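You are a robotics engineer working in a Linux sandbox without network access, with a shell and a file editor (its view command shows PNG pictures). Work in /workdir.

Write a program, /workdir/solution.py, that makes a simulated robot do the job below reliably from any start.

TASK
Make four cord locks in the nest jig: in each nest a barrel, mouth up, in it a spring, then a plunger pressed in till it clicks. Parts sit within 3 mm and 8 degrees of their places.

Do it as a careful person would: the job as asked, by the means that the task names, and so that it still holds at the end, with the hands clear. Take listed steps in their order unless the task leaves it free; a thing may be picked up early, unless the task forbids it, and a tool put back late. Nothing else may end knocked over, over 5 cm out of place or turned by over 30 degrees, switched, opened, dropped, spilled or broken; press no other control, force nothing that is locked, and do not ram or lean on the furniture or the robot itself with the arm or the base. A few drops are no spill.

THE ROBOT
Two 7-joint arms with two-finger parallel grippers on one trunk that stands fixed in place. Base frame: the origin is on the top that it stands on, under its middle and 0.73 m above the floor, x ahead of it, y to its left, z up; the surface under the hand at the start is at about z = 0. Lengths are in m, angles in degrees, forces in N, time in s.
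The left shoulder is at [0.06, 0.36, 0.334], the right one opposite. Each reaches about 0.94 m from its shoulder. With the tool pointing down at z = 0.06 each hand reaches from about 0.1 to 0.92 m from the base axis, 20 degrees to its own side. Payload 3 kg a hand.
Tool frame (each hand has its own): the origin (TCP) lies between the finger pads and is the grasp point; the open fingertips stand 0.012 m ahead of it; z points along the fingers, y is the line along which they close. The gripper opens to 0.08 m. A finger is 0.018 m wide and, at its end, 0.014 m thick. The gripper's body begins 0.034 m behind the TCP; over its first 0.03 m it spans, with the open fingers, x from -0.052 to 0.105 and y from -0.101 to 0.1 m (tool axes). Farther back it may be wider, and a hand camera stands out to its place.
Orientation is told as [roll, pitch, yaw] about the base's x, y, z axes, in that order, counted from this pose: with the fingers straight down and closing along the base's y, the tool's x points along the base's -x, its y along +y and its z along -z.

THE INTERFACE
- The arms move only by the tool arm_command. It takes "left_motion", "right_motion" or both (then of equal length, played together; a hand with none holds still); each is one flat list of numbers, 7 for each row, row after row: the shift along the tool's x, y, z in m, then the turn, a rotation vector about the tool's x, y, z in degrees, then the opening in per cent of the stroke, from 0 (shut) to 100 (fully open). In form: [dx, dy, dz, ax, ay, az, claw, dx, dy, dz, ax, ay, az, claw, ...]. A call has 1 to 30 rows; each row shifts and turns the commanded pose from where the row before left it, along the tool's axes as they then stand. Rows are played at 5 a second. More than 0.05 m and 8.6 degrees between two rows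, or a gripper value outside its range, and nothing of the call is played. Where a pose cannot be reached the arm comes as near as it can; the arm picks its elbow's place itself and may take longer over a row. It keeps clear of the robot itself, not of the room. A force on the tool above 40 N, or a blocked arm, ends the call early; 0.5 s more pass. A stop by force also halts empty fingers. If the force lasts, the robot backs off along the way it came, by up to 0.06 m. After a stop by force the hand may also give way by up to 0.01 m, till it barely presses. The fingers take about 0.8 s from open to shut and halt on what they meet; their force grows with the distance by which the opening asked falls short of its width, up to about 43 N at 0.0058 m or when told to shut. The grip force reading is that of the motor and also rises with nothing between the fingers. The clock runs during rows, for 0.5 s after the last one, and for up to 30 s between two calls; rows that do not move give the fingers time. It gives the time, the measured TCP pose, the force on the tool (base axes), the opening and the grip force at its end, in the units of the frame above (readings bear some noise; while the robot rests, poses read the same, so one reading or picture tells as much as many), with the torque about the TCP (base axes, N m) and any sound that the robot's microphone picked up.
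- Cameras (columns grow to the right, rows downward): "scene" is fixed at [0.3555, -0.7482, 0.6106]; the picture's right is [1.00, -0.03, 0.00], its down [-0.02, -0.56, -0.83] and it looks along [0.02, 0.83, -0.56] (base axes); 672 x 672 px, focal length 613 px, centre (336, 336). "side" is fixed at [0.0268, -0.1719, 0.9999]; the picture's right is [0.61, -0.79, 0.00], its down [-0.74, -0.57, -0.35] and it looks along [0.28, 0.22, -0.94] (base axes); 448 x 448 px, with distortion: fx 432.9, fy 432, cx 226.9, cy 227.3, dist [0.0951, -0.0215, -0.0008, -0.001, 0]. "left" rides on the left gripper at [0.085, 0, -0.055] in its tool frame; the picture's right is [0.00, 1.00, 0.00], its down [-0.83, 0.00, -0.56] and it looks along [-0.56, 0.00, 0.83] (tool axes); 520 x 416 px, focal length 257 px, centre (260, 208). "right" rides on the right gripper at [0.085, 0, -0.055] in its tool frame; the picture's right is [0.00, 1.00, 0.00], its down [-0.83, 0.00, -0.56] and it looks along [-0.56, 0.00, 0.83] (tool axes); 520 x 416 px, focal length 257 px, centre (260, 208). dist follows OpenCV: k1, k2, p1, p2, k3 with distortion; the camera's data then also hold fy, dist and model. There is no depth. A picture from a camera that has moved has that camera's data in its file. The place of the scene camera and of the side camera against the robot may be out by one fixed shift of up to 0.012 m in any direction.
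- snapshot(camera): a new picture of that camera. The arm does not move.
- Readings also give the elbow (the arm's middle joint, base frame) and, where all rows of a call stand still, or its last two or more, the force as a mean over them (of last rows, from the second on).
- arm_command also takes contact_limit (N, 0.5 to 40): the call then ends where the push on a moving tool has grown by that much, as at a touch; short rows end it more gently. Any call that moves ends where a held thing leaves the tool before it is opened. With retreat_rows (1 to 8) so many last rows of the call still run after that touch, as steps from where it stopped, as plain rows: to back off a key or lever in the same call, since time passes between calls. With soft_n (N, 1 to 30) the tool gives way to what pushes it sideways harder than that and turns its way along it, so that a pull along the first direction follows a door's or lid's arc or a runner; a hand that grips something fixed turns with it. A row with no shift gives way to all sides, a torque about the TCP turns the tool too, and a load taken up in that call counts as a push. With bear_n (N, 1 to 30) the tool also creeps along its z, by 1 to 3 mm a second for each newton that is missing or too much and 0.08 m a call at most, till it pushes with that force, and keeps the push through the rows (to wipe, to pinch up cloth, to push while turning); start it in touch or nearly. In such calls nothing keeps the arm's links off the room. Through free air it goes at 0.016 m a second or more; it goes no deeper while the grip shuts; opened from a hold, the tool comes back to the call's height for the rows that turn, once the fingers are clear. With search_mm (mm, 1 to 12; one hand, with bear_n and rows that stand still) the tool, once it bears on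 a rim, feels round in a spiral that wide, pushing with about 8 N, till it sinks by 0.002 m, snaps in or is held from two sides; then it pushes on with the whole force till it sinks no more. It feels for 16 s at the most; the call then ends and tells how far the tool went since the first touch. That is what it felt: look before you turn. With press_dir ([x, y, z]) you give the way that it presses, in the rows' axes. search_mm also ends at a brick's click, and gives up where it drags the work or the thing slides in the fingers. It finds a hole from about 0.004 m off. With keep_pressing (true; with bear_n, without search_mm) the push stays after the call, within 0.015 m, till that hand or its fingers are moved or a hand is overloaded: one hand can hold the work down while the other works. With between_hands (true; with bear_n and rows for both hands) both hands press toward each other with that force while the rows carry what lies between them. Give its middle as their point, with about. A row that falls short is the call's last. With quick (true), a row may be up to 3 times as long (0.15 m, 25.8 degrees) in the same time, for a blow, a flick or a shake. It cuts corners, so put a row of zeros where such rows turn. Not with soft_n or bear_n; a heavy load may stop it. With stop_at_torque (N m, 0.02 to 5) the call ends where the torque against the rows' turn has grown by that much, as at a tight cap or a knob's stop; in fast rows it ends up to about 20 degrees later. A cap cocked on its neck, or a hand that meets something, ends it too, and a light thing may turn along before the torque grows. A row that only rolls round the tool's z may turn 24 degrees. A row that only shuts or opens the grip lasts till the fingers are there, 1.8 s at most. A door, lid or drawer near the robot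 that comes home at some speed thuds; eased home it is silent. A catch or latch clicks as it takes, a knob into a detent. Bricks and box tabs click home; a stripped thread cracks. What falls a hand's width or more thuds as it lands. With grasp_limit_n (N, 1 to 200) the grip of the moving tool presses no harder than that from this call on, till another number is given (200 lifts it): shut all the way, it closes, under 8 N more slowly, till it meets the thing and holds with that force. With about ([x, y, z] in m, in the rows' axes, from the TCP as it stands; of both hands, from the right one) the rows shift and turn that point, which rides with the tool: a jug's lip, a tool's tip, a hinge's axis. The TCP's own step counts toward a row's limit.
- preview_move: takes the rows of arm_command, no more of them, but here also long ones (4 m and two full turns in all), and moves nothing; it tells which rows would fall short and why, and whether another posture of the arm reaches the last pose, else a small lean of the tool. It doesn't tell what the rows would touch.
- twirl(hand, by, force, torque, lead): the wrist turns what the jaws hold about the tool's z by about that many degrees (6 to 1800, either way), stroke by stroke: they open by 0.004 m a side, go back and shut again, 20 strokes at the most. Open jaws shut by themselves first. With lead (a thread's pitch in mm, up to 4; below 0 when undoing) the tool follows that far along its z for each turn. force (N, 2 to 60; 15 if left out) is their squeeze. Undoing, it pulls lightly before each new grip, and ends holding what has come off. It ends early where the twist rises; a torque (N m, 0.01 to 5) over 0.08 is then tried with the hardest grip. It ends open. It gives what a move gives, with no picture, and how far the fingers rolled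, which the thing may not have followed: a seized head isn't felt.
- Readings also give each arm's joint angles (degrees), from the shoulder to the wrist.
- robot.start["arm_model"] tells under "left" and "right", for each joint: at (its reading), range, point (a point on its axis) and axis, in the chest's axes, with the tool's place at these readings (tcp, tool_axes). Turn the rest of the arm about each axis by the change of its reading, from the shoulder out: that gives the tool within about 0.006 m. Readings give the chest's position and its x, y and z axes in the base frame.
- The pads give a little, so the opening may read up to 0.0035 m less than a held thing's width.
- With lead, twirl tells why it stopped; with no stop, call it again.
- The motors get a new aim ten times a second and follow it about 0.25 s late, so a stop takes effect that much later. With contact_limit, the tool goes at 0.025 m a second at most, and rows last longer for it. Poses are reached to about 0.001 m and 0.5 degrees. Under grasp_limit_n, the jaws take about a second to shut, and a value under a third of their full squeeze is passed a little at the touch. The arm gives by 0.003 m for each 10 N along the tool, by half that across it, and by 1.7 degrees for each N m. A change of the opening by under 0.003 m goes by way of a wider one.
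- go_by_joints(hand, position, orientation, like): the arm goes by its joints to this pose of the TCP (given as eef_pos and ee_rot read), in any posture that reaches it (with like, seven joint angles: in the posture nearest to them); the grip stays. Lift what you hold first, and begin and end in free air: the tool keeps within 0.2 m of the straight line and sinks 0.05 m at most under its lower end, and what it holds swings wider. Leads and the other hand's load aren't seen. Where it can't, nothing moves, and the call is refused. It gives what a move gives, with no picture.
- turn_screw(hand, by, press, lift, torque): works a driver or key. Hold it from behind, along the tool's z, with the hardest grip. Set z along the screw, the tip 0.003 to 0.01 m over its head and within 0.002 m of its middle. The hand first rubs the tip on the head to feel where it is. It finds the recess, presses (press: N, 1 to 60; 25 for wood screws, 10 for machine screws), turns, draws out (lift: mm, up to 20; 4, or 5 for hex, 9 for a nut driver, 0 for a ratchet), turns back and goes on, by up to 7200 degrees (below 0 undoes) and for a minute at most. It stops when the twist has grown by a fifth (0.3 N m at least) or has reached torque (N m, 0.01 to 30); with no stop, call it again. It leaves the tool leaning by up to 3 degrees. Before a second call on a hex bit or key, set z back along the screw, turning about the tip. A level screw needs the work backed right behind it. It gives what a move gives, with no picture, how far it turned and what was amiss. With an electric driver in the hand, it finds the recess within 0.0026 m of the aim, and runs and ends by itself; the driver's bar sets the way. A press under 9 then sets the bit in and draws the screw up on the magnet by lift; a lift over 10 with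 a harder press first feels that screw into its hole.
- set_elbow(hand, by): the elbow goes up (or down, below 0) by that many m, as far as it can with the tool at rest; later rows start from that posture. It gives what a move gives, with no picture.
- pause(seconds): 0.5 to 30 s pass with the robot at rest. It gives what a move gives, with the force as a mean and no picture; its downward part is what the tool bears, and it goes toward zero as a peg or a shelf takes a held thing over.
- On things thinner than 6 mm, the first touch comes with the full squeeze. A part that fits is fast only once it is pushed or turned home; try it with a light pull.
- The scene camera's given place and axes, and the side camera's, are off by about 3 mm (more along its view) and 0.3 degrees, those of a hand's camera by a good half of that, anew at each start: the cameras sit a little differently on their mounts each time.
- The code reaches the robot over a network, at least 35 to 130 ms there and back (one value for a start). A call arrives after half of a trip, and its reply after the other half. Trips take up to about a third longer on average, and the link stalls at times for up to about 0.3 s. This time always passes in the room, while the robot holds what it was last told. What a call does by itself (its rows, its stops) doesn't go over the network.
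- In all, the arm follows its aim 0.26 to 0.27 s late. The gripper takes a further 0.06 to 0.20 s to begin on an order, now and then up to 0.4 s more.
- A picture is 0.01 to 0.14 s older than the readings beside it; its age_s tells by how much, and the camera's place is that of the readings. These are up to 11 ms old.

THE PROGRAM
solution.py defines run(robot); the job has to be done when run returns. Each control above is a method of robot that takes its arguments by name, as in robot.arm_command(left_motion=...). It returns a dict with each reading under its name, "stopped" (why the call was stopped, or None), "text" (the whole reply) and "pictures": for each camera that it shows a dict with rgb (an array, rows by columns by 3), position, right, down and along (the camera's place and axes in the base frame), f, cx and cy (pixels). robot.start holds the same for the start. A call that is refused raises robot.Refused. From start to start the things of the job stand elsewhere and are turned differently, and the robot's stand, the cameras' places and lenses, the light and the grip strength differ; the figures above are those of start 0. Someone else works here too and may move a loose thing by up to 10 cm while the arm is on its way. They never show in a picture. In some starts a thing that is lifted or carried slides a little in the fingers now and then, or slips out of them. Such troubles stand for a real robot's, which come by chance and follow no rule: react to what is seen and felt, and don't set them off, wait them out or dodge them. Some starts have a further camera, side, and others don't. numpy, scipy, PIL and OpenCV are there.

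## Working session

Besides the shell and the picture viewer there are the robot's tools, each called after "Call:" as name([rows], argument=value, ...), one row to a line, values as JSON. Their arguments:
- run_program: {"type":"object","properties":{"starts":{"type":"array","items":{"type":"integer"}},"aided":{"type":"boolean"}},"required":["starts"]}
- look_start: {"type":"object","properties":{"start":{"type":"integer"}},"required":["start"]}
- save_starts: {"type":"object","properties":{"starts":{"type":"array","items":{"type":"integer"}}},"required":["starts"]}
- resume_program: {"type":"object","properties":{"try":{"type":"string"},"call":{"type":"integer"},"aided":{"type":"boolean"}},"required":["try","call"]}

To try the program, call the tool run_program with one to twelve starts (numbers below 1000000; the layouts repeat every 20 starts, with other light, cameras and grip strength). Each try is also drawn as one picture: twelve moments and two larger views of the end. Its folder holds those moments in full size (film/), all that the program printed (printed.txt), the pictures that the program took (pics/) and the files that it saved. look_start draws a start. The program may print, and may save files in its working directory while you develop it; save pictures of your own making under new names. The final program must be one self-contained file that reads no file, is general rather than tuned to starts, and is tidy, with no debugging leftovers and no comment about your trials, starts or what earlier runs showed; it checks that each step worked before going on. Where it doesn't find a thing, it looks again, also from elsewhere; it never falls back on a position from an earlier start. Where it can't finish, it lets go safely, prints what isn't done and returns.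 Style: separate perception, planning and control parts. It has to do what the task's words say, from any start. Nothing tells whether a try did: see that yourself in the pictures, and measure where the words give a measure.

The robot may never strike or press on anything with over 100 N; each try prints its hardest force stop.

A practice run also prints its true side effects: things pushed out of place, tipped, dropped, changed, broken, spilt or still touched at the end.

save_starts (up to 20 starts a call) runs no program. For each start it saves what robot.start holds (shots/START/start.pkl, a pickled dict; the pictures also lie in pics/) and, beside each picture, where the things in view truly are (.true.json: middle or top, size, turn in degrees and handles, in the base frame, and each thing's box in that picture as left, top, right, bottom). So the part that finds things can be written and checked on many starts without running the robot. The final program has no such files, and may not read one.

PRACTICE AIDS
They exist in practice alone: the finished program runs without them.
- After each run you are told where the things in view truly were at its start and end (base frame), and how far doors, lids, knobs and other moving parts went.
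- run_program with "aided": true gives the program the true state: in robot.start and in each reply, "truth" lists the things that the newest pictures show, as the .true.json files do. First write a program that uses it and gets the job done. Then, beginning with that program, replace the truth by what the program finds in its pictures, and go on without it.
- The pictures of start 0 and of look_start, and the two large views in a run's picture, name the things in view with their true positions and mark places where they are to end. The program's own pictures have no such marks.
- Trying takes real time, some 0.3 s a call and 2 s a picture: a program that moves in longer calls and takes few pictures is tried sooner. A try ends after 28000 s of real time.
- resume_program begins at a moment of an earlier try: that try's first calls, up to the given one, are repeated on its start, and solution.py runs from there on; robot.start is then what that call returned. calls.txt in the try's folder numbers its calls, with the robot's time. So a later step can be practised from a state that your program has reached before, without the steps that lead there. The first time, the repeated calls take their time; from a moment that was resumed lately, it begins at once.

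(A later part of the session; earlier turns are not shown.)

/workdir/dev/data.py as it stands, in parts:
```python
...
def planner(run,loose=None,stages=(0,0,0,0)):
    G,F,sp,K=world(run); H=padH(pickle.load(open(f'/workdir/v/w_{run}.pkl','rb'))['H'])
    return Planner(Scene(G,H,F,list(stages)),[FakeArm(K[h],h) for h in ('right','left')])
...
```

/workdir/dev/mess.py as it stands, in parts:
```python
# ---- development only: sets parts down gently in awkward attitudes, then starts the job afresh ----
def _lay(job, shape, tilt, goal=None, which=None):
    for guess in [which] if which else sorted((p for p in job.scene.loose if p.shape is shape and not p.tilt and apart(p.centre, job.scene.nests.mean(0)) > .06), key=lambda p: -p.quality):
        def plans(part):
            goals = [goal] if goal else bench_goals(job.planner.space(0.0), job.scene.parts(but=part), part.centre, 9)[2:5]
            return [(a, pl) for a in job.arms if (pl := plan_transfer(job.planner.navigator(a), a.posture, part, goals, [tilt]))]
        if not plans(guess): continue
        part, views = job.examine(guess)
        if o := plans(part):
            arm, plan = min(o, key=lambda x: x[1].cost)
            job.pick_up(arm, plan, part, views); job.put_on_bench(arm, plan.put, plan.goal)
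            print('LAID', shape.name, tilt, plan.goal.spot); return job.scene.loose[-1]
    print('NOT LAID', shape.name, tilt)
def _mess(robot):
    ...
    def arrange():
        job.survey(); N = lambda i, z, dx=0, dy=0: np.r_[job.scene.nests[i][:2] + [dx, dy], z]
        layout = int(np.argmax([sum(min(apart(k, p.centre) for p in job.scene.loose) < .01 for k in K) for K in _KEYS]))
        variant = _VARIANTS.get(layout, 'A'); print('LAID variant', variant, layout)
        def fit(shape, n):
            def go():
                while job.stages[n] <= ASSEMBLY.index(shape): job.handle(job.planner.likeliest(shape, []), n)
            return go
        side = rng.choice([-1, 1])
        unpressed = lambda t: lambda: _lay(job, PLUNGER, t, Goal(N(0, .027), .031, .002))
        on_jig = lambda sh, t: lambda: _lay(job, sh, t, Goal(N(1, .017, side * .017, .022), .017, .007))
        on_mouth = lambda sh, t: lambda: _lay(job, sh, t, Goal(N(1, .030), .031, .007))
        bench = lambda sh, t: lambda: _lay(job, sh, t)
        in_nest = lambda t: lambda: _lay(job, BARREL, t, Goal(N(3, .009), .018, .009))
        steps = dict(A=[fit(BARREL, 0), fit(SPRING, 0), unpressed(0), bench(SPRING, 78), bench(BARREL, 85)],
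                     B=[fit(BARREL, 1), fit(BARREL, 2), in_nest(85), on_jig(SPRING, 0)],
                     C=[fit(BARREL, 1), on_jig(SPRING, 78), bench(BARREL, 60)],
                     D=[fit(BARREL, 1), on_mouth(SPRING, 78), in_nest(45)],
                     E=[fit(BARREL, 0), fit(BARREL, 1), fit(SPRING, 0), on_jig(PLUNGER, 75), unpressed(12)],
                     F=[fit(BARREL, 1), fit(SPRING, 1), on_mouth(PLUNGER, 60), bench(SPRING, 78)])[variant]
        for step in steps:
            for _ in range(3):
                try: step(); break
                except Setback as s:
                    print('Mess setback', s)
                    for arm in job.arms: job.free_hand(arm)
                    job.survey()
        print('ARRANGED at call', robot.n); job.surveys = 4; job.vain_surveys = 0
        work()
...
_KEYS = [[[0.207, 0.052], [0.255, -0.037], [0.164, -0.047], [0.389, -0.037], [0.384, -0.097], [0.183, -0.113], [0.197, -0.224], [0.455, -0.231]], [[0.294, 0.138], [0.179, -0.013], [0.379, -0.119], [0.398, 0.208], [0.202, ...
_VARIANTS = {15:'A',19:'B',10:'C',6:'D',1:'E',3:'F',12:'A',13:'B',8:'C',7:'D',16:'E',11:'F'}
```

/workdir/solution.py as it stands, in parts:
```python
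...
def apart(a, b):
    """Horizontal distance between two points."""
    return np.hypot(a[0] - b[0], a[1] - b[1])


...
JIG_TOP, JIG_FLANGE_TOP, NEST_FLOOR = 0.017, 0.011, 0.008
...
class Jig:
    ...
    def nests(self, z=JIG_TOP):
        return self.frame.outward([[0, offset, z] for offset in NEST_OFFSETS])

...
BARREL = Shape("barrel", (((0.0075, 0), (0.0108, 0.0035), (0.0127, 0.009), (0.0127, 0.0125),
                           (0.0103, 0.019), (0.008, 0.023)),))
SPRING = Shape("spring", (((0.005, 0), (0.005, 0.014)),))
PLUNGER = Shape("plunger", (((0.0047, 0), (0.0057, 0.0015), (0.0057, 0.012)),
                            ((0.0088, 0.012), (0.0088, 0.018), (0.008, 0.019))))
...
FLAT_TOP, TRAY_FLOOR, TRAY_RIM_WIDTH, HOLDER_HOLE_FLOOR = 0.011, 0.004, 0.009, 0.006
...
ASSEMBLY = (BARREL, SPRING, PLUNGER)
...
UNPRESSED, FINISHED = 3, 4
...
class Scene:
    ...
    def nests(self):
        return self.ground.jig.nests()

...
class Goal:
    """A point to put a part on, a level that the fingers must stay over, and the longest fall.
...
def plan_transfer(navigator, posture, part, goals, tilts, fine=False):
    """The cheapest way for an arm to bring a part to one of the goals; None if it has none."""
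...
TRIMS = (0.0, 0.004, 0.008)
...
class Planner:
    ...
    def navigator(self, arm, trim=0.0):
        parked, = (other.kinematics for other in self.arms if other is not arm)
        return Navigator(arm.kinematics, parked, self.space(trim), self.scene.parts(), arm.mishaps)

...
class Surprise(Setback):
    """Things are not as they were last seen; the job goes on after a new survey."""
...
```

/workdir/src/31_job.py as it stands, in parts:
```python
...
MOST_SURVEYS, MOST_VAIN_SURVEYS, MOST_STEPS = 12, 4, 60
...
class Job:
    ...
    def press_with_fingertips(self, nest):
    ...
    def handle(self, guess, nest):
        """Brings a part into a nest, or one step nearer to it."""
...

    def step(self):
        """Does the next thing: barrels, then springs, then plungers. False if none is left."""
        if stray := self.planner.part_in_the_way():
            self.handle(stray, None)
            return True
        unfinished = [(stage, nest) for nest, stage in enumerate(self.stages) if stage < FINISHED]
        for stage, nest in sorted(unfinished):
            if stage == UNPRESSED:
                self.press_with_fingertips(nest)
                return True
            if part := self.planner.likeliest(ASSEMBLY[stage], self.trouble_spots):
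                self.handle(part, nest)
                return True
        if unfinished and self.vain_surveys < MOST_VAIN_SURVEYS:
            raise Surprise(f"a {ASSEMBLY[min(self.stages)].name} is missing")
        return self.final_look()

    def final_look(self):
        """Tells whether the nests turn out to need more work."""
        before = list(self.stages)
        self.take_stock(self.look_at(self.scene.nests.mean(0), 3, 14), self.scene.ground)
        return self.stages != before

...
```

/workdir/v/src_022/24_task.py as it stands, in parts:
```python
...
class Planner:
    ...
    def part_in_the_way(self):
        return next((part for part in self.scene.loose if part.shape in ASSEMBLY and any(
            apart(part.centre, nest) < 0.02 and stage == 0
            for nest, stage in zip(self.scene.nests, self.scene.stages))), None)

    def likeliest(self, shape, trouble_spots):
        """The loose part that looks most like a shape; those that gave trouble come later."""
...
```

```bash
cd /workdir && grep -n "^TRIMS\|FLAT_TOP.*=\|^JIG_[A-Z_, ]* =" src/*.py | cut -c1-160; python - <<'E'
s=open('dev/mess.py').read()
s=s.replace("""            return [(a, pl) for a in job.arms if (pl := plan_transfer(job.planner.navigator(a), a.posture, part, goals, [tilt]))]
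""","""            for trim in TRIMS:
                if o := [(a, pl) for a in job.arms if (pl := plan_transfer(job.planner.navigator(a, trim), a.posture, part, goals, [tilt], fine=trim > 0))]: return o
""")
s=s.replace("if p.shape is shape and not p.tilt and","if p.shape is shape and not any(p is q for q in _LAID) and not p.tilt and")
s=s.replace("plan.goal.spot); return job.scene.loose[-1]","plan.goal.spot); _LAID.append(job.scene.loose[-1]); return job.scene.loose[-1]")
s=s.replace("def _lay(job","_LAID = []\ndef _lay(job")
s=s.replace("""        steps = dict(A=""","""        F = lambda name, z, dx=0, dy=0: np.r_[job.scene.ground.flats[name].mean(0)[:2] + [dx, dy], z]
        at = lambda sh, t, spot, rim, fall=.007: lambda: _lay(job, sh, t, Goal(spot, rim, fall))
        def flip(sh):
            def go():
                if p := _lay(job, sh, 85): _lay(job, sh, 180, which=p)
            return go
        def beside(sh, gap):
            def go():
                q = _LAID[-1]
                for a in rng.permutation(8) * np.pi / 4:
                    spot = np.r_[q.centre[:2] + (q.shape.radius + sh.radius + gap) * np.array([np.cos(a), np.sin(a)]), 0]
                    if all(apart(spot, o.centre) > o.shape.radius + sh.radius + gap - 1e-4 for o in job.scene.loose) and _lay(job, sh, 0, Goal(spot, 0, .003)): return
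            return go
        steps = dict(G=[at(PLUNGER, 0, F('holder', .006, -.019, -.022), .012, .003), at(SPRING, 0, N(2, NEST_FLOOR), .017), at(BARREL, 0, F('holder', .012, .038, 0), .012)],
                     H=[at(PLUNGER, 0, N(1, NEST_FLOOR), .017, .003), at(SPRING, 0, F('tray', TRAY_FLOOR, .02 * side, 0), .012), at(PLUNGER, 0, F('tray', TRAY_FLOOR, -.015 * side, .005), .012, .003)],
                     I=[at(SPRING, 78, N(1, NEST_FLOOR), .017, .012), at(PLUNGER, 75, F('holder', .012, 0, 0), .012), flip(BARREL)],
                     J=[at(SPRING, 78, F('holder', .012, -.038, 0), .012), at(SPRING, 78, F('tray', TRAY_FLOOR), .005, .009), at(PLUNGER, 0, F('holder', .012, .02, 0), .012, .003)],
                     K=[bench(BARREL, 0), beside(PLUNGER, .002), bench(BARREL, 0), beside(SPRING, .006), bench(SPRING, 0), beside(SPRING, .006)],
                     L=[at(SPRING, 0, N(1, 0, side * .04), 0, .003), at(PLUNGER, 0, N(3, 0, -side * .04), 0, .003), at(BARREL, 0, N(0, 0, -side * .043), 0, .003), at(SPRING, 0, F('holder', .012, 0, 0), .012, .003)],
                     A=""")
s=s.replace("job.surveys = 4; job.vain_surveys = 0","job.surveys = job.vain_surveys = 0; job.needs_survey = True")
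a=s.index("_VARIANTS = {"); b=s.index("\n",a)
s=s[:a]+"_VARIANTS = {15:'G',19:'H',10:'I',6:'J',1:'K',3:'L',12:'G',13:'H',8:'I',7:'J',16:'K',11:'L'}"+s[b:]
open('dev/mess.py','w').write(s)
E
tail -3 dev/mess.py | cut -c1-150; cat src/*.py dev/spy.py dev/mess.py > solution.py; python -c "import ast;ast.parse(open('/workdir/solution.py').read())"
```

```text
src/11_jig.py:5:JIG_TOP, JIG_FLANGE_TOP, NEST_FLOOR = 0.017, 0.011, 0.008
src/11_jig.py:6:JIG_HALF_WIDTH, JIG_HALF_LENGTH, JIG_FLANGE_END = 0.029, 0.0925, 0.117
src/13_scene.py:5:FLAT_TOP, TRAY_FLOOR, TRAY_RIM_WIDTH, HOLDER_HOLE_FLOOR = 0.011, 0.004, 0.009, 0.006
src/24_task.py:5:TRIMS = (0.0, 0.004, 0.008)
_run = _mess
_KEYS = [[[0.207, 0.052], [0.255, -0.037], [0.164, -0.047], [0.389, -0.037], [0.384, -0.097], [0.183, -0.113], [0.197, -0.224], [0.455, -0.231]], [[0.
_VARIANTS = {15:'G',19:'H',10:'I',6:'J',1:'K',3:'L',12:'G',13:'H',8:'I',7:'J',16:'K',11:'L'}
```

Call:
run_program(starts=[415,419,410,406,401,403], aided=true)

```text
start 415: the program ran to its end; ended at 1138 s after 685 calls; force stops 0; side effects: none; picture: runs/030_start415/film.png
truly, at the start (base frame, m): big ball barrel middle [0.419, 0.253, 0.012], turned 26.0 degrees; big ball barrel middle [0.16, -0.162, 0.012], turned 137.0 degrees; big ball barrel middle [0.164, 0.257, 0.012], turned -42.0 degrees; big ball barrel middle [0.373, 0.005, 0.012], turned 40.0 degrees; big plunger middle [0.383, -0.067, 0.01], turned -28.0 degrees; big plunger middle [0.197, -0.239, 0.01], turned 133.0 degrees; big plunger middle [0.288, -0.281, 0.01], turned -107.0 degrees; big plunger middle [0.137, -0.026, 0.01], turned 155.0 degrees; set of cord locks leaflet middle [0.557, -0.031, 0.133], turned -86.0 degrees; spacer sleeve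 middle [0.375, -0.34, 0.038], turned 90.0 degrees; spring and plunger holder middle [0.33, -0.195, 0.006], turned -90.0 degrees; spacer sleeve middle [0.375, -0.4, 0.038], turned 90.0 degrees; red barrel tray middle [0.315, 0.195, 0.006], turned -90.0 degrees; palm press leaflet middle [0.554, -0.54, 0.133], turned -90.0 degrees; black thumb nut middle [0.315, -0.395, 0.008], turned 90.0 degrees
truly, at the end (base frame, m): big ball barrel middle [0.305, 0.023, 0.02], turned -48.0 degrees; big ball barrel middle [0.305, -0.067, 0.02], turned 112.0 degrees; big ball barrel middle [0.305, -0.022, 0.02], turned 61.0 degrees; big ball barrel middle [0.305, 0.068, 0.02], turned 111.0 degrees; big plunger middle [0.305, -0.067, 0.033], turned 17.0 degrees; big plunger middle [0.305, -0.022, 0.033], turned 148.0 degrees; big plunger middle [0.305, 0.023, 0.033], turned -107.0 degrees; big plunger middle [0.305, 0.068, 0.033], turned 109.0 degrees; palm press leaflet middle [0.554, -0.54, 0.133], turned -90.0 degrees; spacer sleeve middle [0.375, -0.4, 0.038], turned 90.0 degrees; spacer sleeve middle [0.375, -0.34, 0.038], turned 90.0 degrees; steel ram middle [0.38, -0.755, 0.057], turned 90.0 degrees; black thumb nut middle [0.315, -0.395, 0.008], turned 90.0 degrees; funnel and spout holder middle [0.335, 0.69, 0.009], turned -90.0 degrees; green press bridge middle [0.315, -0.68, 0.012], turned 0.0 degrees; yellow inlet funnel middle [0.335, 0.76, 0.031], turned 90.0 degrees
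truly, parts that move: short steel spring coils slides from 0 (shut) to 7 (open) mm: 0 at the start, 0 to 1.1 on the way, 0.3 at the end
All four cord locks are made.

start 419: the program ran to its end; ended at 957 s after 614 calls; force stops 0; side effects: none; picture: runs/030_start419/film.png
truly, at the start (base frame, m): big ball barrel middle [0.205, -0.027, 0.012], turned -136.0 degrees; big ball barrel middle [0.164, -0.108, 0.012], turned 49.0 degrees; big ball barrel middle [0.155, 0.004, 0.012], turned 5.0 degrees; short steel spring middle [0.405, 0.12, 0.003], turned 32.0 degrees; big ball barrel middle [0.164, 0.105, 0.012], turned -162.0 degrees; short steel spring middle [0.367, 0.038, 0.003], turned -145.0 degrees; big plunger middle [0.084, -0.215, 0.01], turned -73.0 degrees; big plunger middle [0.245, -0.079, 0.01], turned 46.0 degrees; big plunger middle [0.37, -0.085, 0.01], turned 137.0 degrees; big plunger middle [0.321, -0.314, 0.01], turned 35.0 degrees; set of cord locks leaflet middle [0.579, -0.039, 0.133], turned -78.0 degrees; palm press leaflet middle [0.554, -0.54, 0.133], turned -90.0 degrees; spacer sleeve middle [0.375, -0.4, 0.038], turned 90.0 degrees; spacer sleeve middle [0.375, -0.34, 0.038], turned 90.0 degrees; black thumb nut middle [0.315, -0.395, 0.008], turned 90.0 degrees; short steel spring coils middle [0.405, 0.12, 0.01], slid to 0.0 (shut 0.0, open 0.007)
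truly, at the end (base frame, m): big ball barrel middle [0.304, -0.067, 0.02], turned -134.0 degrees; big ball barrel middle [0.305, 0.067, 0.02], turned 78.0 degrees; big ball barrel middle [0.305, 0.022, 0.02], turned 19.0 degrees; short steel spring middle [0.304, 0.066, 0.014], turned 2.0 degrees; big ball barrel middle [0.304, -0.022, 0.02], turned -174.0 degrees; short steel spring middle [0.304, -0.067, 0.014], turned -104.0 degrees; big plunger middle [0.305, 0.022, 0.033], turned -72.0 degrees; big plunger middle [0.305, 0.067, 0.033], turned 16.0 degrees; big plunger middle [0.304, -0.022, 0.033], turned 151.0 degrees; big plunger middle [0.304, -0.067, 0.033], turned -25.0 degrees; palm press leaflet middle [0.554, -0.54, 0.133], turned -90.0 degrees; spacer sleeve middle [0.375, -0.4, 0.038], turned 90.0 degrees; spacer sleeve middle [0.375, -0.34, 0.038], turned 90.0 degrees; steel ram middle [0.38, -0.755, 0.057], turned 90.0 degrees; black thumb nut middle [0.315, -0.395, 0.008], turned 90.0 degrees; green press bridge middle [0.315, -0.68, 0.012], turned 0.0 degrees
truly, parts that move: short steel spring coils slides from 0 (shut) to 7 (open) mm: 0 at the start, 0 to 0.5 on the way, 0.3 at the end
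All four cord locks are made.

start 410: the program ran to its end; ended at 2948 s after 1641 calls; force stops 0; side effects: none; picture: runs/030_start410/film.png
truly, at the start (base frame, m): big ball barrel middle [0.174, -0.122, 0.012], turned -146.0 degrees; big ball barrel middle [0.387, 0.062, 0.012], turned 40.0 degrees; big ball barrel middle [0.353, 0.319, 0.012], turned 67.0 degrees; short steel spring middle [0.397, 0.109, 0.003], turned 149.0 degrees; big ball barrel middle [0.38, 0.271, 0.012], turned -163.0 degrees; big plunger middle [0.233, 0.004, 0.01], turned -64.0 degrees; big plunger middle [0.389, -0.29, 0.01], turned -45.0 degrees; big plunger middle [0.235, -0.063, 0.01], turned -170.0 degrees; big plunger middle [0.355, -0.115, 0.01], turned 168.0 degrees; set of cord locks leaflet middle [0.568, 0.111, 0.133], turned -75.0 degrees; spacer sleeve middle [0.375, -0.34, 0.038], turned 90.0 degrees; spacer sleeve middle [0.375, -0.4, 0.038], turned 90.0 degrees; short steel spring coils middle [0.433, -0.165, 0.01], slid to 0.0 (shut 0.0, open 0.007); spring and plunger holder middle [0.33, -0.195, 0.006], turned -90.0 degrees; black thumb nut middle [0.315, -0.395, 0.008], turned 90.0 degrees; black thumb nut middle [0.27, -0.34, 0.008], turned 90.0 degrees
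truly, at the end (base frame, m): big ball barrel middle [0.174, -0.122, 0.012], turned -146.0 degrees; big ball barrel middle [0.165, -0.222, 0.012], turned -44.0 degrees; big ball barrel middle [0.353, 0.319, 0.012], turned 67.0 degrees; short steel spring middle [0.397, 0.109, 0.003], turned 149.0 degrees; big ball barrel middle [0.38, 0.271, 0.012], turned -163.0 degrees; short steel spring middle [0.301, -0.02, 0.013], turned 43.0 degrees; big plunger middle [0.325, -0.196, 0.019], turned 134.0 degrees; big plunger middle [0.389, -0.29, 0.01], turned -45.0 degrees; big plunger middle [0.204, -0.014, 0.01], turned -170.0 degrees; big plunger middle [0.355, -0.115, 0.01], turned 168.0 degrees; palm press leaflet middle [0.554, -0.54, 0.133], turned -90.0 degrees; spacer sleeve middle [0.375, -0.4, 0.038], turned 90.0 degrees; spacer sleeve middle [0.375, -0.34, 0.038], turned 90.0 degrees; steel ram middle [0.38, -0.755, 0.057], turned 90.0 degrees; black thumb nut middle [0.315, -0.395, 0.008], turned 90.0 degrees; funnel and spout holder middle [0.335, 0.69, 0.009], turned -90.0 degrees
truly, parts that move: short steel spring coils slides from 0 (shut) to 7 (open) mm: 0 at the start, 0 to 0.1 on the way, 0 at the end
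Not done: nest 1 has no barrel; nest 2 has no barrel; nest 3 has no barrel; nest 4 has no barrel.

start 406: the program ran to its end; ended at 888 s after 550 calls; force stops 0; side effects: none; picture: runs/030_start406/film.png
truly, at the start (base frame, m): big ball barrel middle [0.393, 0.039, 0.012], turned 167.0 degrees; short steel spring middle [0.175, -0.109, 0.003], turned -158.0 degrees; big ball barrel middle [0.181, 0.076, 0.012], turned -119.0 degrees; short steel spring middle [0.177, -0.174, 0.003], turned -20.0 degrees; big ball barrel middle [0.451, 0.211, 0.012], turned -43.0 degrees; big ball barrel middle [0.376, 0.087, 0.012], turned -176.0 degrees; big plunger middle [0.135, -0.088, 0.01], turned -176.0 degrees; big plunger middle [0.122, -0.014, 0.01], turned 28.0 degrees; big plunger middle [0.411, -0.292, 0.01], turned 120.0 degrees; big plunger middle [0.207, -0.033, 0.01], turned 21.0 degrees; spacer sleeve middle [0.375, -0.34, 0.038], turned 90.0 degrees; palm press leaflet middle [0.554, -0.54, 0.133], turned -90.0 degrees; spacer sleeve middle [0.375, -0.4, 0.038], turned 90.0 degrees; set of cord locks leaflet middle [0.569, -0.047, 0.133], turned -96.0 degrees; red barrel tray middle [0.315, 0.195, 0.006], turned -90.0 degrees; short steel spring coils middle [0.406, -0.122, 0.01], slid to 0.0 (shut 0.0, open 0.007)
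truly, at the end (base frame, m): big ball barrel middle [0.304, -0.067, 0.02], turned -163.0 degrees; short steel spring middle [0.304, 0.067, 0.014], turned 163.0 degrees; big ball barrel middle [0.304, 0.023, 0.02], turned -60.0 degrees; big ball barrel middle [0.305, 0.068, 0.02], turned -104.0 degrees; big ball barrel middle [0.305, -0.023, 0.02], turned -116.0 degrees; big plunger middle [0.304, -0.067, 0.033], turned 153.0 degrees; big plunger middle [0.305, -0.023, 0.033], turned 73.0 degrees; big plunger middle [0.305, 0.068, 0.033], turned 180.0 degrees; big plunger middle [0.304, 0.023, 0.033], turned -10.0 degrees; palm press leaflet middle [0.554, -0.54, 0.133], turned -90.0 degrees; spacer sleeve middle [0.375, -0.4, 0.038], turned 90.0 degrees; spacer sleeve middle [0.375, -0.34, 0.038], turned 90.0 degrees; steel ram middle [0.38, -0.755, 0.057], turned 90.0 degrees; black thumb nut middle [0.315, -0.395, 0.008], turned 90.0 degrees; funnel and spout holder middle [0.335, 0.69, 0.009], turned -90.0 degrees; green press bridge middle [0.315, -0.68, 0.012], turned 0.0 degrees
truly, parts that move: short steel spring coils slides from 0 (shut) to 7 (open) mm: 0 at the start, 0 to 0.5 on the way, 0.3 at the end
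All four cord locks are made.

start 401: the program ran to its end; ended at 1039 s after 617 calls; force stops 0; side effects: none; picture: runs/030_start401/film.png
truly, at the start (base frame, m): big ball barrel middle [0.294, 0.137, 0.016], turned 79.0 degrees; big ball barrel middle [0.398, 0.207, 0.012], turned 71.0 degrees; short steel spring middle [0.407, -0.166, 0.003], turned -143.0 degrees; big ball barrel middle [0.379, -0.119, 0.012], turned -19.0 degrees; big ball barrel middle [0.179, -0.014, 0.012], turned 45.0 degrees; short steel spring middle [0.409, -0.406, 0.003], turned 102.0 degrees; big plunger middle [0.201, -0.122, 0.01], turned 138.0 degrees; big plunger middle [0.257, -0.085, 0.01], turned 22.0 degrees; big plunger middle [0.206, -0.165, 0.01], turned -29.0 degrees; big plunger middle [0.407, -0.061, 0.01], turned -167.0 degrees; set of cord locks leaflet middle [0.587, -0.081, 0.133], turned -98.0 degrees; short steel spring coils middle [0.388, -0.202, 0.01], slid to 0.0 (shut 0.0, open 0.007); short steel spring coils middle [0.407, -0.166, 0.01], slid to 0.0 (shut 0.0, open 0.007); short steel spring coils middle [0.409, -0.406, 0.01], slid to 0.0 (shut 0.0, open 0.007); spring and plunger holder middle [0.33, -0.295, 0.006], turned -90.0 degrees; spacer sleeve middle [0.375, -0.44, 0.038], turned 90.0 degrees
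truly, at the end (base frame, m): big ball barrel middle [0.305, -0.077, 0.02], turned 63.0 degrees; big ball barrel middle [0.305, -0.168, 0.02], turned 25.0 degrees; short steel spring middle [0.306, -0.033, 0.014], turned 173.0 degrees; big ball barrel middle [0.304, -0.033, 0.02], turned -11.0 degrees; big ball barrel middle [0.305, -0.123, 0.02], turned 87.0 degrees; big plunger middle [0.304, -0.033, 0.033], turned -45.0 degrees; big plunger middle [0.305, -0.168, 0.033], turned 66.0 degrees; big plunger middle [0.305, -0.123, 0.033], turned -14.0 degrees; big plunger middle [0.305, -0.077, 0.033], turned 148.0 degrees; spacer sleeve middle [0.375, -0.5, 0.038], turned 90.0 degrees; palm press leaflet middle [0.554, -0.64, 0.133], turned -90.0 degrees; spacer sleeve middle [0.375, -0.44, 0.038], turned 90.0 degrees; black thumb nut middle [0.315, -0.495, 0.008], turned 90.0 degrees; brass nest die middle [0.255, -0.505, 0.01], turned 90.0 degrees; black thumb nut middle [0.27, -0.44, 0.008], turned 90.0 degrees; spring and plunger holder middle [0.33, -0.295, 0.006], turned -90.0 degrees
truly, parts that move: short steel spring coils slides from 0 (shut) to 7 (open) mm: 0 at the start, 0 to 0.5 on the way, 0.3 at the end
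All four cord locks are made.

start 403: the program ran to its end; ended at 719 s after 462 calls; force stops 0; side effects: none; picture: runs/030_start403/film.png
truly, at the start (base frame, m): big ball barrel middle [0.186, -0.104, 0.012], turned -74.0 degrees; big ball barrel middle [0.102, 0.129, 0.012], turned -176.0 degrees; big ball barrel middle [0.283, 0.324, 0.012], turned -21.0 degrees; big ball barrel middle [0.32, 0.275, 0.012], turned -85.0 degrees; short steel spring middle [0.211, -0.302, 0.003], turned 115.0 degrees; big plunger middle [0.346, 0.055, 0.01], turned -36.0 degrees; big plunger middle [0.386, 0.002, 0.01], turned 42.0 degrees; big plunger middle [0.346, -0.057, 0.01], turned -127.0 degrees; big plunger middle [0.326, 0.103, 0.01], turned -7.0 degrees; set of cord locks leaflet middle [0.529, -0.043, 0.133], turned -90.0 degrees; spacer sleeve middle [0.325, -0.34, 0.038], turned 90.0 degrees; spacer sleeve middle [0.325, -0.4, 0.038], turned 90.0 degrees; spring and plunger holder middle [0.28, -0.195, 0.006], turned -90.0 degrees; palm press leaflet middle [0.504, -0.54, 0.133], turned -90.0 degrees; black thumb nut middle [0.265, -0.395, 0.008], turned 90.0 degrees; short steel spring coils middle [0.211, -0.302, 0.01], slid to 0.0 (shut 0.0, open 0.007)
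truly, at the end (base frame, m): big ball barrel middle [0.255, -0.067, 0.02], turned -106.0 degrees; big ball barrel middle [0.254, 0.023, 0.02], turned 12.0 degrees; big ball barrel middle [0.255, 0.068, 0.02], turned -70.0 degrees; short steel spring middle [0.254, -0.022, 0.014], turned 43.0 degrees; big plunger middle [0.255, -0.022, 0.033], turned 26.0 degrees; big plunger middle [0.255, 0.068, 0.033], turned 102.0 degrees; big plunger middle [0.255, -0.067, 0.033], turned -95.0 degrees; big plunger middle [0.254, 0.023, 0.033], turned 9.0 degrees; palm press leaflet middle [0.504, -0.54, 0.133], turned -90.0 degrees; spacer sleeve middle [0.325, -0.4, 0.038], turned 90.0 degrees; spacer sleeve middle [0.325, -0.34, 0.038], turned 90.0 degrees; steel ram middle [0.33, -0.755, 0.057], turned 90.0 degrees; black thumb nut middle [0.265, -0.395, 0.008], turned 90.0 degrees; green press bridge middle [0.265, -0.68, 0.012], turned 0.0 degrees; ram holder middle [0.33, -0.755, 0.019], turned -90.0 degrees; brass nest die middle [0.205, -0.405, 0.01], turned 90.0 degrees
truly, parts that move: short steel spring coils slides from 0 (shut) to 7 (open) mm: 0 at the start, 0 to 0.5 on the way, 0.3 at the end
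All four cord locks are made.
```

```bash
cd /workdir; cp v/solution_022.py solution.py; for s in 415 419 410 406 401 403; do echo "== $s"; grep -h "LAID\|etback\|ARRANGED" runs/030_start$s/out.txt | cut -c1-70 | uniq -c | tr -s ' ' | tr '\n' ';'; echo; done; cat src/23_grasp.py | sed -n 1,14p; grep -n "def pinches" -B22 -A42 src/23_grasp.py | cut -d- -f2-; grep -n "def part_in_the_way" -A12 src/24_task.py | cut -d- -f2-; grep -n "NEST_RADIUS" src/11_jig.py | head -1
```

```text
== 415
 1 LAID variant G 15; 1 LAID plunger 0 [ 0.311 -0.217 0.006]; 1 LAID spring 0 [0.3049 0.0232 0.008 ]; 1 LAID barrel 0 [ 0.368 -0.195 0.012]; 1 ARRANGED at call 113; 1 Setback: no way was found to take the spring.; 1 Setback: the fingers did not close on the plunger.;
== 419
 1 LAID variant H 19; 1 LAID plunger 0 [ 0.304 -0.0219 0.008 ]; 1 LAID spring 0 [0.335 0.195 0.004]; 1 Mess setback the fingers did not close on the plunger; 1 LAID plunger 0 [0.3 0.2 0.004]; 1 ARRANGED at call 243;
== 410
 1 LAID variant I 10; 1 LAID spring 78 [ 0.3052 -0.0234 0.008 ]; 1 Mess setback the hand touched something on its way; 1 LAID plunger 75 [ 0.33 -0.196 0.012]; 1 LAID barrel 85 [ 0.164 -0.222 0. ]; 1 NOT LAID barrel 180; 1 ARRANGED at call 243; 12 Setback: no way was found to take the spring.;
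== 406
 1 LAID variant J 6; 1 LAID spring 78 [ 0.292 -0.197 0.012]; 1 LAID spring 78 [0.315 0.194 0.004]; 1 LAID plunger 0 [ 0.35 -0.197 0.012]; 1 ARRANGED at call 124;
== 401
 1 LAID variant K 1; 1 LAID barrel 0 [0.426 0.02 0. ]; 1 LAID plunger 0 [0.4091 0.0034 0. ]; 1 LAID barrel 0 [0.49 0.38 0. ]; 1 LAID spring 0 [0.4733 0.3952 0. ]; 1 LAID spring 0 [ 0.406 -0.158 0. ]; 1 LAID spring 0 [ 0.4055 -0.1738 0. ]; 1 ARRANGED at call 181; 1 Setback: a plunger is missing.; 1 Setback: the plunger has slid in the fingers.;
== 403
 1 LAID variant L 3; 1 LAID spring 0 [ 0.2144 -0.0223 0. ]; 1 LAID plunger 0 [0.2944 0.0677 0. ]; 1 LAID barrel 0 [ 0.2975 -0.0673 0. ]; 1 LAID spring 0 [ 0.281 -0.196 0.012]; 1 ARRANGED at call 140;


# ---- Grips, and where to put things ---------------------------------------------------

GRIP_HEIGHTS = {BARREL: 0.011, SPRING: 0.0105, PLUNGER: 0.014}
PAD_DEPTH, FIRM_PAD_DEPTH = 0.0035, 0.006
JAW_PLAY = 0.008
LEANS = (0, 15, -15, 28, -24, 38, -29, 44, 49, -33, 54)
FINE_LEANS = (*LEANS, 3, -3, 6, -6, 10, -10, 21, -20, 34, -27)
PAD_PLACES = (0.0, 0.003, -0.003, 0.0055, -0.0055, 0.007, -0.007)
FINE_PAD_PLACES = tuple(0.001 * np.arange(-7, 8))


@dataclass(frozen=True, eq=False)
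25:    def part_in_the_way(self):
        return next((part for part in self.scene.loose if part.shape in ASSEMBLY and any(
            apart(part.centre, nest) < 0.02 and stage == 0
            for nest, stage in zip(self.scene.nests, self.scene.stages))), None)

    def likeliest(self, shape, trouble_spots):
        """The loose part that looks most like a shape; those that gave trouble come later."""
        def promise(part):
            troubles = sum(apart(part.centre, spot) < 0.015 for spot in trouble_spots)
            return (part.quality + 0.2) * 0.85 ** troubles

        parts = [part for part in self.scene.loose if part.shape is shape]
        return max(parts, key=promise, default=None)
7:NEST_RADIUS = 0.0133
```

```bash
cd /workdir && python - <<'E'
import sys; sys.path.insert(0,'dev')
from ed import *
s=open('src/24_task.py').read()
a=s.index("    def part_in_the_way(self):"); b=s.index("        return max(parts, key=promise, default=None)\n")+len("        return max(parts, key=promise, default=None)\n")
s=s[:a]+'''    def next_move(self, trouble_spots):
        """The part to handle next and its nest, which is None for a part that is in the way.

        Nests are cleared first, then given barrels, springs and plungers, each time the part that
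        looks most like one. A part that keeps giving trouble waits till the rest is done.
        """
        def troubles(part):
            return sum(apart(part.centre, spot) < 0.015 for spot in trouble_spots)

        parts = sorted((part for part in self.scene.loose if part.shape in ASSEMBLY),
                       key=lambda part: -(part.quality + 0.2) * 0.85 ** troubles(part))
        moves = []
        for nest, stage in sorted(enumerate(self.scene.stages), key=lambda pair: pair[1]):
            strays = [(part, None) for part in parts
                      if stage == 0 and apart(part.centre, self.scene.nests[nest]) < 0.02]
            fits = [(part, nest) for part in parts if ASSEMBLY.index(part.shape) == stage]
            moves += (strays or fits)[:1]
        return min(moves, key=lambda move: (troubles(move[0]) > 2, move[1] is not None),
                   default=None)
'''+s[b:]
open('src/24_task.py','w').write(s)
s=open('src/31_job.py').read()
a=s.index("    def step(self):"); b=s.index("    def final_look(self):")
s=s[:a]+'''    def step(self):
        """Does the next thing; False if none is left."""
        if move := self.planner.next_move(self.trouble_spots):
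            self.handle(*move)
        elif UNPRESSED in self.stages:
            self.press_with_fingertips(self.stages.index(UNPRESSED))
        elif min(self.stages) < FINISHED and self.vain_surveys < MOST_VAIN_SURVEYS:
            raise Surprise(f"a {ASSEMBLY[min(self.stages)].name} is missing")
        else:
            return self.final_look()
        return True

'''+s[b:]
open('src/31_job.py','w').write(s)
s=open('dev/mess.py').read()
s=s.replace("job.planner.likeliest(shape, [])","max((p for p in job.scene.loose if p.shape is shape), key=lambda p: p.quality)")
s=s.replace("""                if p := _lay(job, sh, 85): _lay(job, sh, 180, which=p)
""","""                if p := _lay(job, sh, 85): _lay(job, sh, 165, goal, which=p) or _lay(job, sh, 150, goal, which=job.scene.loose[-1])
""").replace("def flip(sh):","def flip(sh, goal=None):")
s=s.replace("                     A=","""                     M=[at(PLUNGER, 75, N(1, NEST_FLOOR), .017, .012), at(PLUNGER, 75, F('holder', .012, 0, 0), .012), flip(BARREL)],
                     N=[flip(PLUNGER, Goal(N(2, NEST_FLOOR), .017, .009)), at(PLUNGER, 75, F('tray', TRAY_FLOOR), .005, .009), at(SPRING, 0, N(0, NEST_FLOOR, .006), .017)],
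                     O=[flip(BARREL, Goal(N(2, NEST_FLOOR), .017, .009)), at(BARREL, 85, F('tray', TRAY_FLOOR), .005, .009), at(SPRING, 0, N(0, .011, 0, -.037), .017, .01)],
                     A=""")
a=s.index("_VARIANTS = {"); b=s.index("\n",a)
s=s[:a]+"_VARIANTS = {10:'I',12:'M',13:'N',8:'O',7:'G',16:'K'}"+s[b:]
open('dev/mess.py','w').write(s)
E
grep -n "likeliest\|part_in_the_way" src/*.py dev/spy.py dev/mess.py; grep -n "class Shape" -B1 src/12_parts.py; cat src/*.py > solution.py; python dev/lint.py; cat src/*.py dev/spy.py dev/mess.py > solution.py
```

```text
5-@dataclass(frozen=True)
6:class Shape:
once: []
2157 lines; >100: 0 >105: 0 >110: 0 100
```

Call:
run_program(starts=[430,412,413,408,407,416], aided=true)

```text
start 430: the program ran to its end; ended at 2097 s after 1228 calls; force stops 0; side effects: none; picture: runs/031_start430/film.png
truly, at the start (base frame, m): big ball barrel middle [0.174, -0.122, 0.012], turned -146.0 degrees; big ball barrel middle [0.387, 0.063, 0.012], turned 40.0 degrees; short steel spring middle [0.433, -0.165, 0.003], turned 148.0 degrees; big ball barrel middle [0.352, 0.319, 0.012], turned 67.0 degrees; big ball barrel middle [0.38, 0.271, 0.012], turned -163.0 degrees; short steel spring middle [0.278, -0.268, 0.003], turned 20.0 degrees; big plunger middle [0.233, 0.004, 0.01], turned -64.0 degrees; big plunger middle [0.389, -0.29, 0.01], turned -45.0 degrees; big plunger middle [0.235, -0.063, 0.01], turned -170.0 degrees; big plunger middle [0.356, -0.115, 0.01], turned 168.0 degrees; set of cord locks leaflet middle [0.568, 0.111, 0.133], turned -75.0 degrees; spacer sleeve middle [0.375, -0.34, 0.038], turned 90.0 degrees; spacer sleeve middle [0.375, -0.4, 0.038], turned 90.0 degrees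; palm press leaflet middle [0.554, -0.54, 0.133], turned -90.0 degrees; black thumb nut middle [0.315, -0.395, 0.008], turned 90.0 degrees; short steel spring coils middle [0.397, 0.11, 0.01], slid to 0.0 (shut 0.0, open 0.007)
truly, at the end (base frame, m): big ball barrel middle [0.305, 0.022, 0.02], turned -150.0 degrees; big ball barrel middle [0.077, 0.312, 0.012], turned 48.0 degrees; big ball barrel middle [0.306, -0.022, 0.02], turned 22.0 degrees; big ball barrel middle [0.305, -0.068, 0.02], turned -87.0 degrees; big plunger middle [0.331, -0.194, 0.02], turned -169.0 degrees; big plunger middle [0.305, 0.022, 0.033], turned 105.0 degrees; big plunger middle [0.305, -0.068, 0.033], turned -141.0 degrees; big plunger middle [0.306, -0.022, 0.033], turned 138.0 degrees; palm press leaflet middle [0.554, -0.54, 0.133], turned -90.0 degrees; spacer sleeve middle [0.375, -0.4, 0.038], turned 90.0 degrees; spacer sleeve middle [0.375, -0.34, 0.038], turned 90.0 degrees; steel ram middle [0.38, -0.755, 0.057], turned 90.0 degrees; black thumb nut middle [0.315, -0.395, 0.008], turned 90.0 degrees; funnel and spout holder middle [0.335, 0.69, 0.009], turned -90.0 degrees; green press bridge middle [0.315, -0.68, 0.012], turned 0.0 degrees; brass nest die middle [0.255, -0.405, 0.01], turned 90.0 degrees
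truly, parts that move: short steel spring coils slides from 0 (shut) to 7 (open) mm: 0 at the start, 0 to 1.4 on the way, 0.3 at the end
Not done: nest 4 has no barrel.

start 412: the program ran to its end; ended at 2873 s after 1654 calls; force stops 0; side effects: none; picture: runs/031_start412/film.png
truly, at the start (base frame, m): big ball barrel middle [0.207, -0.01, 0.012], turned -142.0 degrees; big ball barrel middle [0.244, 0.15, 0.016], turned 173.0 degrees; big ball barrel middle [0.428, -0.036, 0.012], turned -17.0 degrees; short steel spring middle [0.41, 0.059, 0.003], turned 50.0 degrees; big ball barrel middle [0.317, 0.319, 0.012], turned -166.0 degrees; short steel spring middle [0.432, 0.002, 0.003], turned -171.0 degrees; big plunger middle [0.225, -0.095, 0.01], turned -176.0 degrees; big plunger middle [0.376, -0.045, 0.01], turned 39.0 degrees; big plunger middle [0.061, -0.211, 0.01], turned 94.0 degrees; big plunger middle [0.491, -0.24, 0.01], turned -92.0 degrees; spacer sleeve middle [0.375, -0.34, 0.038], turned 90.0 degrees; set of cord locks leaflet middle [0.576, 0.036, 0.133], turned -86.0 degrees; spacer sleeve middle [0.375, -0.4, 0.038], turned 90.0 degrees; spring and plunger holder middle [0.33, -0.195, 0.006], turned -90.0 degrees; short steel spring coils middle [0.432, 0.002, 0.01], slid to 0.0 (shut 0.0, open 0.007); short steel spring coils middle [0.41, 0.059, 0.01], slid to 0.0 (shut 0.0, open 0.007)
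truly, at the end (base frame, m): big ball barrel middle [0.305, -0.067, 0.02], turned -72.0 degrees; big ball barrel middle [0.244, 0.15, 0.016], turned 173.0 degrees; big ball barrel middle [0.305, 0.068, 0.02], turned 40.0 degrees; short steel spring middle [0.41, 0.059, 0.003], turned 50.0 degrees; big ball barrel middle [0.306, 0.023, 0.02], turned -167.0 degrees; big plunger middle [0.305, 0.068, 0.033], turned 30.0 degrees; big plunger middle [0.307, -0.026, 0.016], turned -99.0 degrees; big plunger middle [0.306, 0.023, 0.033], turned -146.0 degrees; big plunger middle [0.305, -0.067, 0.033], turned -73.0 degrees; palm press leaflet middle [0.554, -0.54, 0.133], turned -90.0 degrees; spacer sleeve middle [0.375, -0.4, 0.038], turned 90.0 degrees; spacer sleeve middle [0.375, -0.34, 0.038], turned 90.0 degrees; steel ram middle [0.38, -0.755, 0.057], turned 90.0 degrees; black thumb nut middle [0.315, -0.395, 0.008], turned 90.0 degrees; funnel and spout holder middle [0.335, 0.69, 0.009], turned -90.0 degrees; green press bridge middle [0.315, -0.68, 0.012], turned 0.0 degrees
truly, parts that move: short steel spring coils slides from 0 (shut) to 7 (open) mm: 0 at the start, 0 to 0.4 on the way, 0 at the end
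Not done: nest 2 has no barrel.

start 413: the program ran to its end; ended at 1370 s after 790 calls; force stops 0; side effects: none; picture: runs/031_start413/film.png
truly, at the start (base frame, m): big ball barrel middle [0.234, 0.299, 0.012], turned -120.0 degrees; short steel spring middle [0.054, -0.122, 0.003], turned 125.0 degrees; big ball barrel middle [0.217, 0.115, 0.012], turned -93.0 degrees; big ball barrel middle [0.177, 0.267, 0.012], turned -22.0 degrees; big ball barrel middle [0.217, -0.003, 0.012], turned 167.0 degrees; short steel spring middle [0.123, -0.123, 0.003], turned -135.0 degrees; big plunger middle [0.327, -0.327, 0.01], turned 32.0 degrees; big plunger middle [0.172, 0.027, 0.01], turned 121.0 degrees; big plunger middle [0.387, -0.28, 0.01], turned -161.0 degrees; big plunger middle [0.391, 0.076, 0.01], turned 3.0 degrees; set of cord locks leaflet middle [0.579, 0.062, 0.133], turned -88.0 degrees; short steel spring coils middle [0.437, -0.07, 0.01], slid to 0.0 (shut 0.0, open 0.007); red barrel tray middle [0.315, 0.195, 0.006], turned -90.0 degrees; short steel spring coils middle [0.375, -0.032, 0.01], slid to 0.0 (shut 0.0, open 0.007); spacer sleeve middle [0.375, -0.34, 0.038], turned 90.0 degrees; spring and plunger holder middle [0.33, -0.195, 0.006], turned -90.0 degrees
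truly, at the end (base frame, m): big ball barrel middle [0.305, 0.022, 0.02], turned -90.0 degrees; big ball barrel middle [0.305, -0.022, 0.02], turned -139.0 degrees; big ball barrel middle [0.305, 0.068, 0.02], turned 110.0 degrees; big ball barrel middle [0.305, -0.067, 0.02], turned -179.0 degrees; big plunger middle [0.305, -0.022, 0.033], turned 2.0 degrees; big plunger middle [0.305, 0.068, 0.033], turned -128.0 degrees; big plunger middle [0.305, -0.067, 0.033], turned 169.0 degrees; big plunger middle [0.305, 0.022, 0.033], turned 150.0 degrees; palm press leaflet middle [0.554, -0.54, 0.133], turned -90.0 degrees; spacer sleeve middle [0.375, -0.4, 0.038], turned 90.0 degrees; spacer sleeve middle [0.375, -0.34, 0.038], turned 90.0 degrees; steel ram middle [0.38, -0.755, 0.057], turned 90.0 degrees; black thumb nut middle [0.315, -0.395, 0.008], turned 90.0 degrees; funnel and spout holder middle [0.335, 0.69, 0.009], turned -90.0 degrees; green press bridge middle [0.315, -0.68, 0.012], turned 0.0 degrees; brass nest die middle [0.255, -0.405, 0.01], turned 90.0 degrees
truly, parts that move: short steel spring coils slides from 0 (shut) to 7 (open) mm: 0 at the start, 0 to 1.9 on the way, 0.3 at the end
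All four cord locks are made.

start 408: the program ran to its end; ended at 1080 s after 652 calls; force stops 0; side effects: none; picture: runs/031_start408/film.png
truly, at the start (base frame, m): big ball barrel middle [0.49, 0.279, 0.012], turned -34.0 degrees; big ball barrel middle [0.35, -0.109, 0.012], turned 124.0 degrees; big ball barrel middle [0.112, 0.229, 0.012], turned 28.0 degrees; big ball barrel middle [0.178, 0.073, 0.012], turned 66.0 degrees; big plunger middle [0.241, -0.003, 0.01], turned -117.0 degrees; big plunger middle [0.192, 0.014, 0.01], turned 69.0 degrees; big plunger middle [0.183, -0.037, 0.01], turned -41.0 degrees; big plunger middle [0.158, -0.084, 0.01], turned 26.0 degrees; set of cord locks leaflet middle [0.591, -0.011, 0.133], turned -88.0 degrees; red barrel tray middle [0.315, 0.195, 0.006], turned -90.0 degrees; spacer sleeve middle [0.375, -0.34, 0.038], turned 90.0 degrees; spring and plunger holder middle [0.33, -0.195, 0.006], turned -90.0 degrees
truly, at the end (base frame, m): big ball barrel middle [0.305, -0.023, 0.02], turned 131.0 degrees; big ball barrel middle [0.305, 0.068, 0.02], turned 123.0 degrees; big ball barrel middle [0.306, 0.023, 0.02], turned 131.0 degrees; big ball barrel middle [0.305, -0.068, 0.02], turned 66.0 degrees; big plunger middle [0.305, -0.068, 0.033], turned -71.0 degrees; big plunger middle [0.305, -0.023, 0.033], turned 83.0 degrees; big plunger middle [0.305, 0.068, 0.033], turned -117.0 degrees; big plunger middle [0.306, 0.023, 0.033], turned 56.0 degrees; palm press leaflet middle [0.554, -0.54, 0.133], turned -90.0 degrees; spacer sleeve middle [0.375, -0.4, 0.038], turned 90.0 degrees; spacer sleeve middle [0.375, -0.34, 0.038], turned 90.0 degrees; steel ram middle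 [0.38, -0.755, 0.057], turned 90.0 degrees; black thumb nut middle [0.315, -0.395, 0.008], turned 90.0 degrees; green press bridge middle [0.315, -0.68, 0.012], turned 0.0 degrees; brass nest die middle [0.255, -0.405, 0.01], turned 90.0 degrees; ram holder middle [0.38, -0.755, 0.019], turned -90.0 degrees
truly, parts that move: short steel spring coils slides from 0 (shut) to 7 (open) mm: 0 at the start, 0 to 0.5 on the way, 0.3 at the end
All four cord locks are made.

start 407: the program ran to its end; ended at 1642 s after 921 calls; force stops 0; side effects: none; picture: runs/031_start407/film.png
truly, at the start (base frame, m): big ball barrel middle [0.23, 0.035, 0.012], turned -110.0 degrees; short steel spring middle [0.198, -0.133, 0.003], turned 161.0 degrees; big ball barrel middle [0.409, -0.01, 0.012], turned 86.0 degrees; big ball barrel middle [0.384, 0.284, 0.012], turned 24.0 degrees; big ball barrel middle [0.213, -0.034, 0.012], turned 130.0 degrees; short steel spring middle [0.376, -0.27, 0.003], turned 82.0 degrees; big plunger middle [0.374, -0.083, 0.01], turned 27.0 degrees; big plunger middle [0.404, 0.038, 0.01], turned -78.0 degrees; big plunger middle [0.131, -0.255, 0.01], turned -143.0 degrees; big plunger middle [0.483, -0.233, 0.01], turned 74.0 degrees; palm press leaflet middle [0.554, -0.54, 0.133], turned -90.0 degrees; spacer sleeve middle [0.375, -0.4, 0.038], turned 90.0 degrees; spacer sleeve middle [0.375, -0.34, 0.038], turned 90.0 degrees; set of cord locks leaflet middle [0.585, 0.025, 0.133], turned -101.0 degrees; short steel spring coils middle [0.376, -0.27, 0.01], slid to 0.0 (shut 0.0, open 0.007); black thumb nut middle [0.315, -0.395, 0.008], turned 90.0 degrees
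truly, at the end (base frame, m): big ball barrel middle [0.304, 0.023, 0.02], turned -127.0 degrees; big ball barrel middle [0.305, -0.022, 0.02], turned 29.0 degrees; big ball barrel middle [0.306, 0.067, 0.02], turned -127.0 degrees; big ball barrel middle [0.305, -0.067, 0.02], turned 130.0 degrees; big plunger middle [0.305, -0.067, 0.033], turned 12.0 degrees; big plunger middle [0.304, 0.023, 0.033], turned -89.0 degrees; big plunger middle [0.305, -0.022, 0.033], turned -142.0 degrees; big plunger middle [0.306, 0.067, 0.033], turned 104.0 degrees; palm press leaflet middle [0.554, -0.54, 0.133], turned -90.0 degrees; spacer sleeve middle [0.375, -0.4, 0.038], turned 90.0 degrees; spacer sleeve middle [0.375, -0.34, 0.038], turned 90.0 degrees; steel ram middle [0.38, -0.755, 0.057], turned 90.0 degrees; black thumb nut middle [0.315, -0.395, 0.008], turned 90.0 degrees; green press bridge middle [0.315, -0.68, 0.012], turned 0.0 degrees; brass nest die middle [0.255, -0.405, 0.01], turned 90.0 degrees; ram holder middle [0.38, -0.755, 0.019], turned -90.0 degrees
truly, parts that move: short steel spring coils slides from 0 (shut) to 7 (open) mm: 0 at the start, 0 to 1.5 on the way, 0.3 at the end
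All four cord locks are made.

start 416: the program ran to its end; ended at 1254 s after 712 calls; force stops 0; side effects: none; picture: runs/031_start416/film.png
truly, at the start (base frame, m): big ball barrel middle [0.383, -0.074, 0.012], turned -133.0 degrees; big ball barrel middle [0.182, -0.207, 0.012], turned -172.0 degrees; short steel spring middle [0.483, -0.336, 0.003], turned -176.0 degrees; big ball barrel middle [0.347, 0.084, 0.016], turned 149.0 degrees; short steel spring middle [0.47, -0.398, 0.003], turned -52.0 degrees; big ball barrel middle [0.249, -0.179, 0.012], turned -48.0 degrees; big plunger middle [0.391, -0.201, 0.01], turned -11.0 degrees; big plunger middle [0.262, -0.058, 0.01], turned -107.0 degrees; big plunger middle [0.395, -0.12, 0.01], turned -69.0 degrees; big plunger middle [0.201, -0.067, 0.01], turned 97.0 degrees; set of cord locks leaflet middle [0.544, -0.1, 0.133], turned -90.0 degrees; spacer sleeve middle [0.375, -0.44, 0.038], turned 90.0 degrees; spacer sleeve middle [0.375, -0.5, 0.038], turned 90.0 degrees; short steel spring coils middle [0.47, -0.398, 0.01], slid to 0.0 (shut 0.0, open 0.007); short steel spring coils middle [0.483, -0.336, 0.01], slid to 0.0 (shut 0.0, open 0.007); spring and plunger holder middle [0.33, -0.295, 0.006], turned -90.0 degrees
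truly, at the end (base frame, m): big ball barrel middle [0.305, -0.077, 0.02], turned 96.0 degrees; big ball barrel middle [0.305, -0.122, 0.02], turned -143.0 degrees; short steel spring middle [0.305, -0.168, 0.014], turned 99.0 degrees; big ball barrel middle [0.304, -0.033, 0.02], turned 131.0 degrees; short steel spring middle [0.305, -0.123, 0.014], turned -69.0 degrees; big ball barrel middle [0.305, -0.168, 0.02], turned -84.0 degrees; big plunger middle [0.305, -0.077, 0.033], turned 49.0 degrees; big plunger middle [0.305, -0.168, 0.033], turned -151.0 degrees; big plunger middle [0.304, -0.033, 0.033], turned 179.0 degrees; big plunger middle [0.305, -0.122, 0.033], turned 112.0 degrees; spacer sleeve middle [0.375, -0.5, 0.038], turned 90.0 degrees; palm press leaflet middle [0.554, -0.64, 0.133], turned -90.0 degrees; spacer sleeve middle [0.375, -0.44, 0.038], turned 90.0 degrees; yellow inlet funnel middle [0.335, 0.66, 0.031], turned 90.0 degrees; black thumb nut middle [0.315, -0.495, 0.008], turned 90.0 degrees; funnel and spout holder middle [0.335, 0.59, 0.009], turned -90.0 degrees
truly, parts that move: short steel spring coils slides from 0 (shut) to 7 (open) mm: 0 at the start, 0 to 5.9 on the way, 0.3 at the end
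All four cord locks are made.
```

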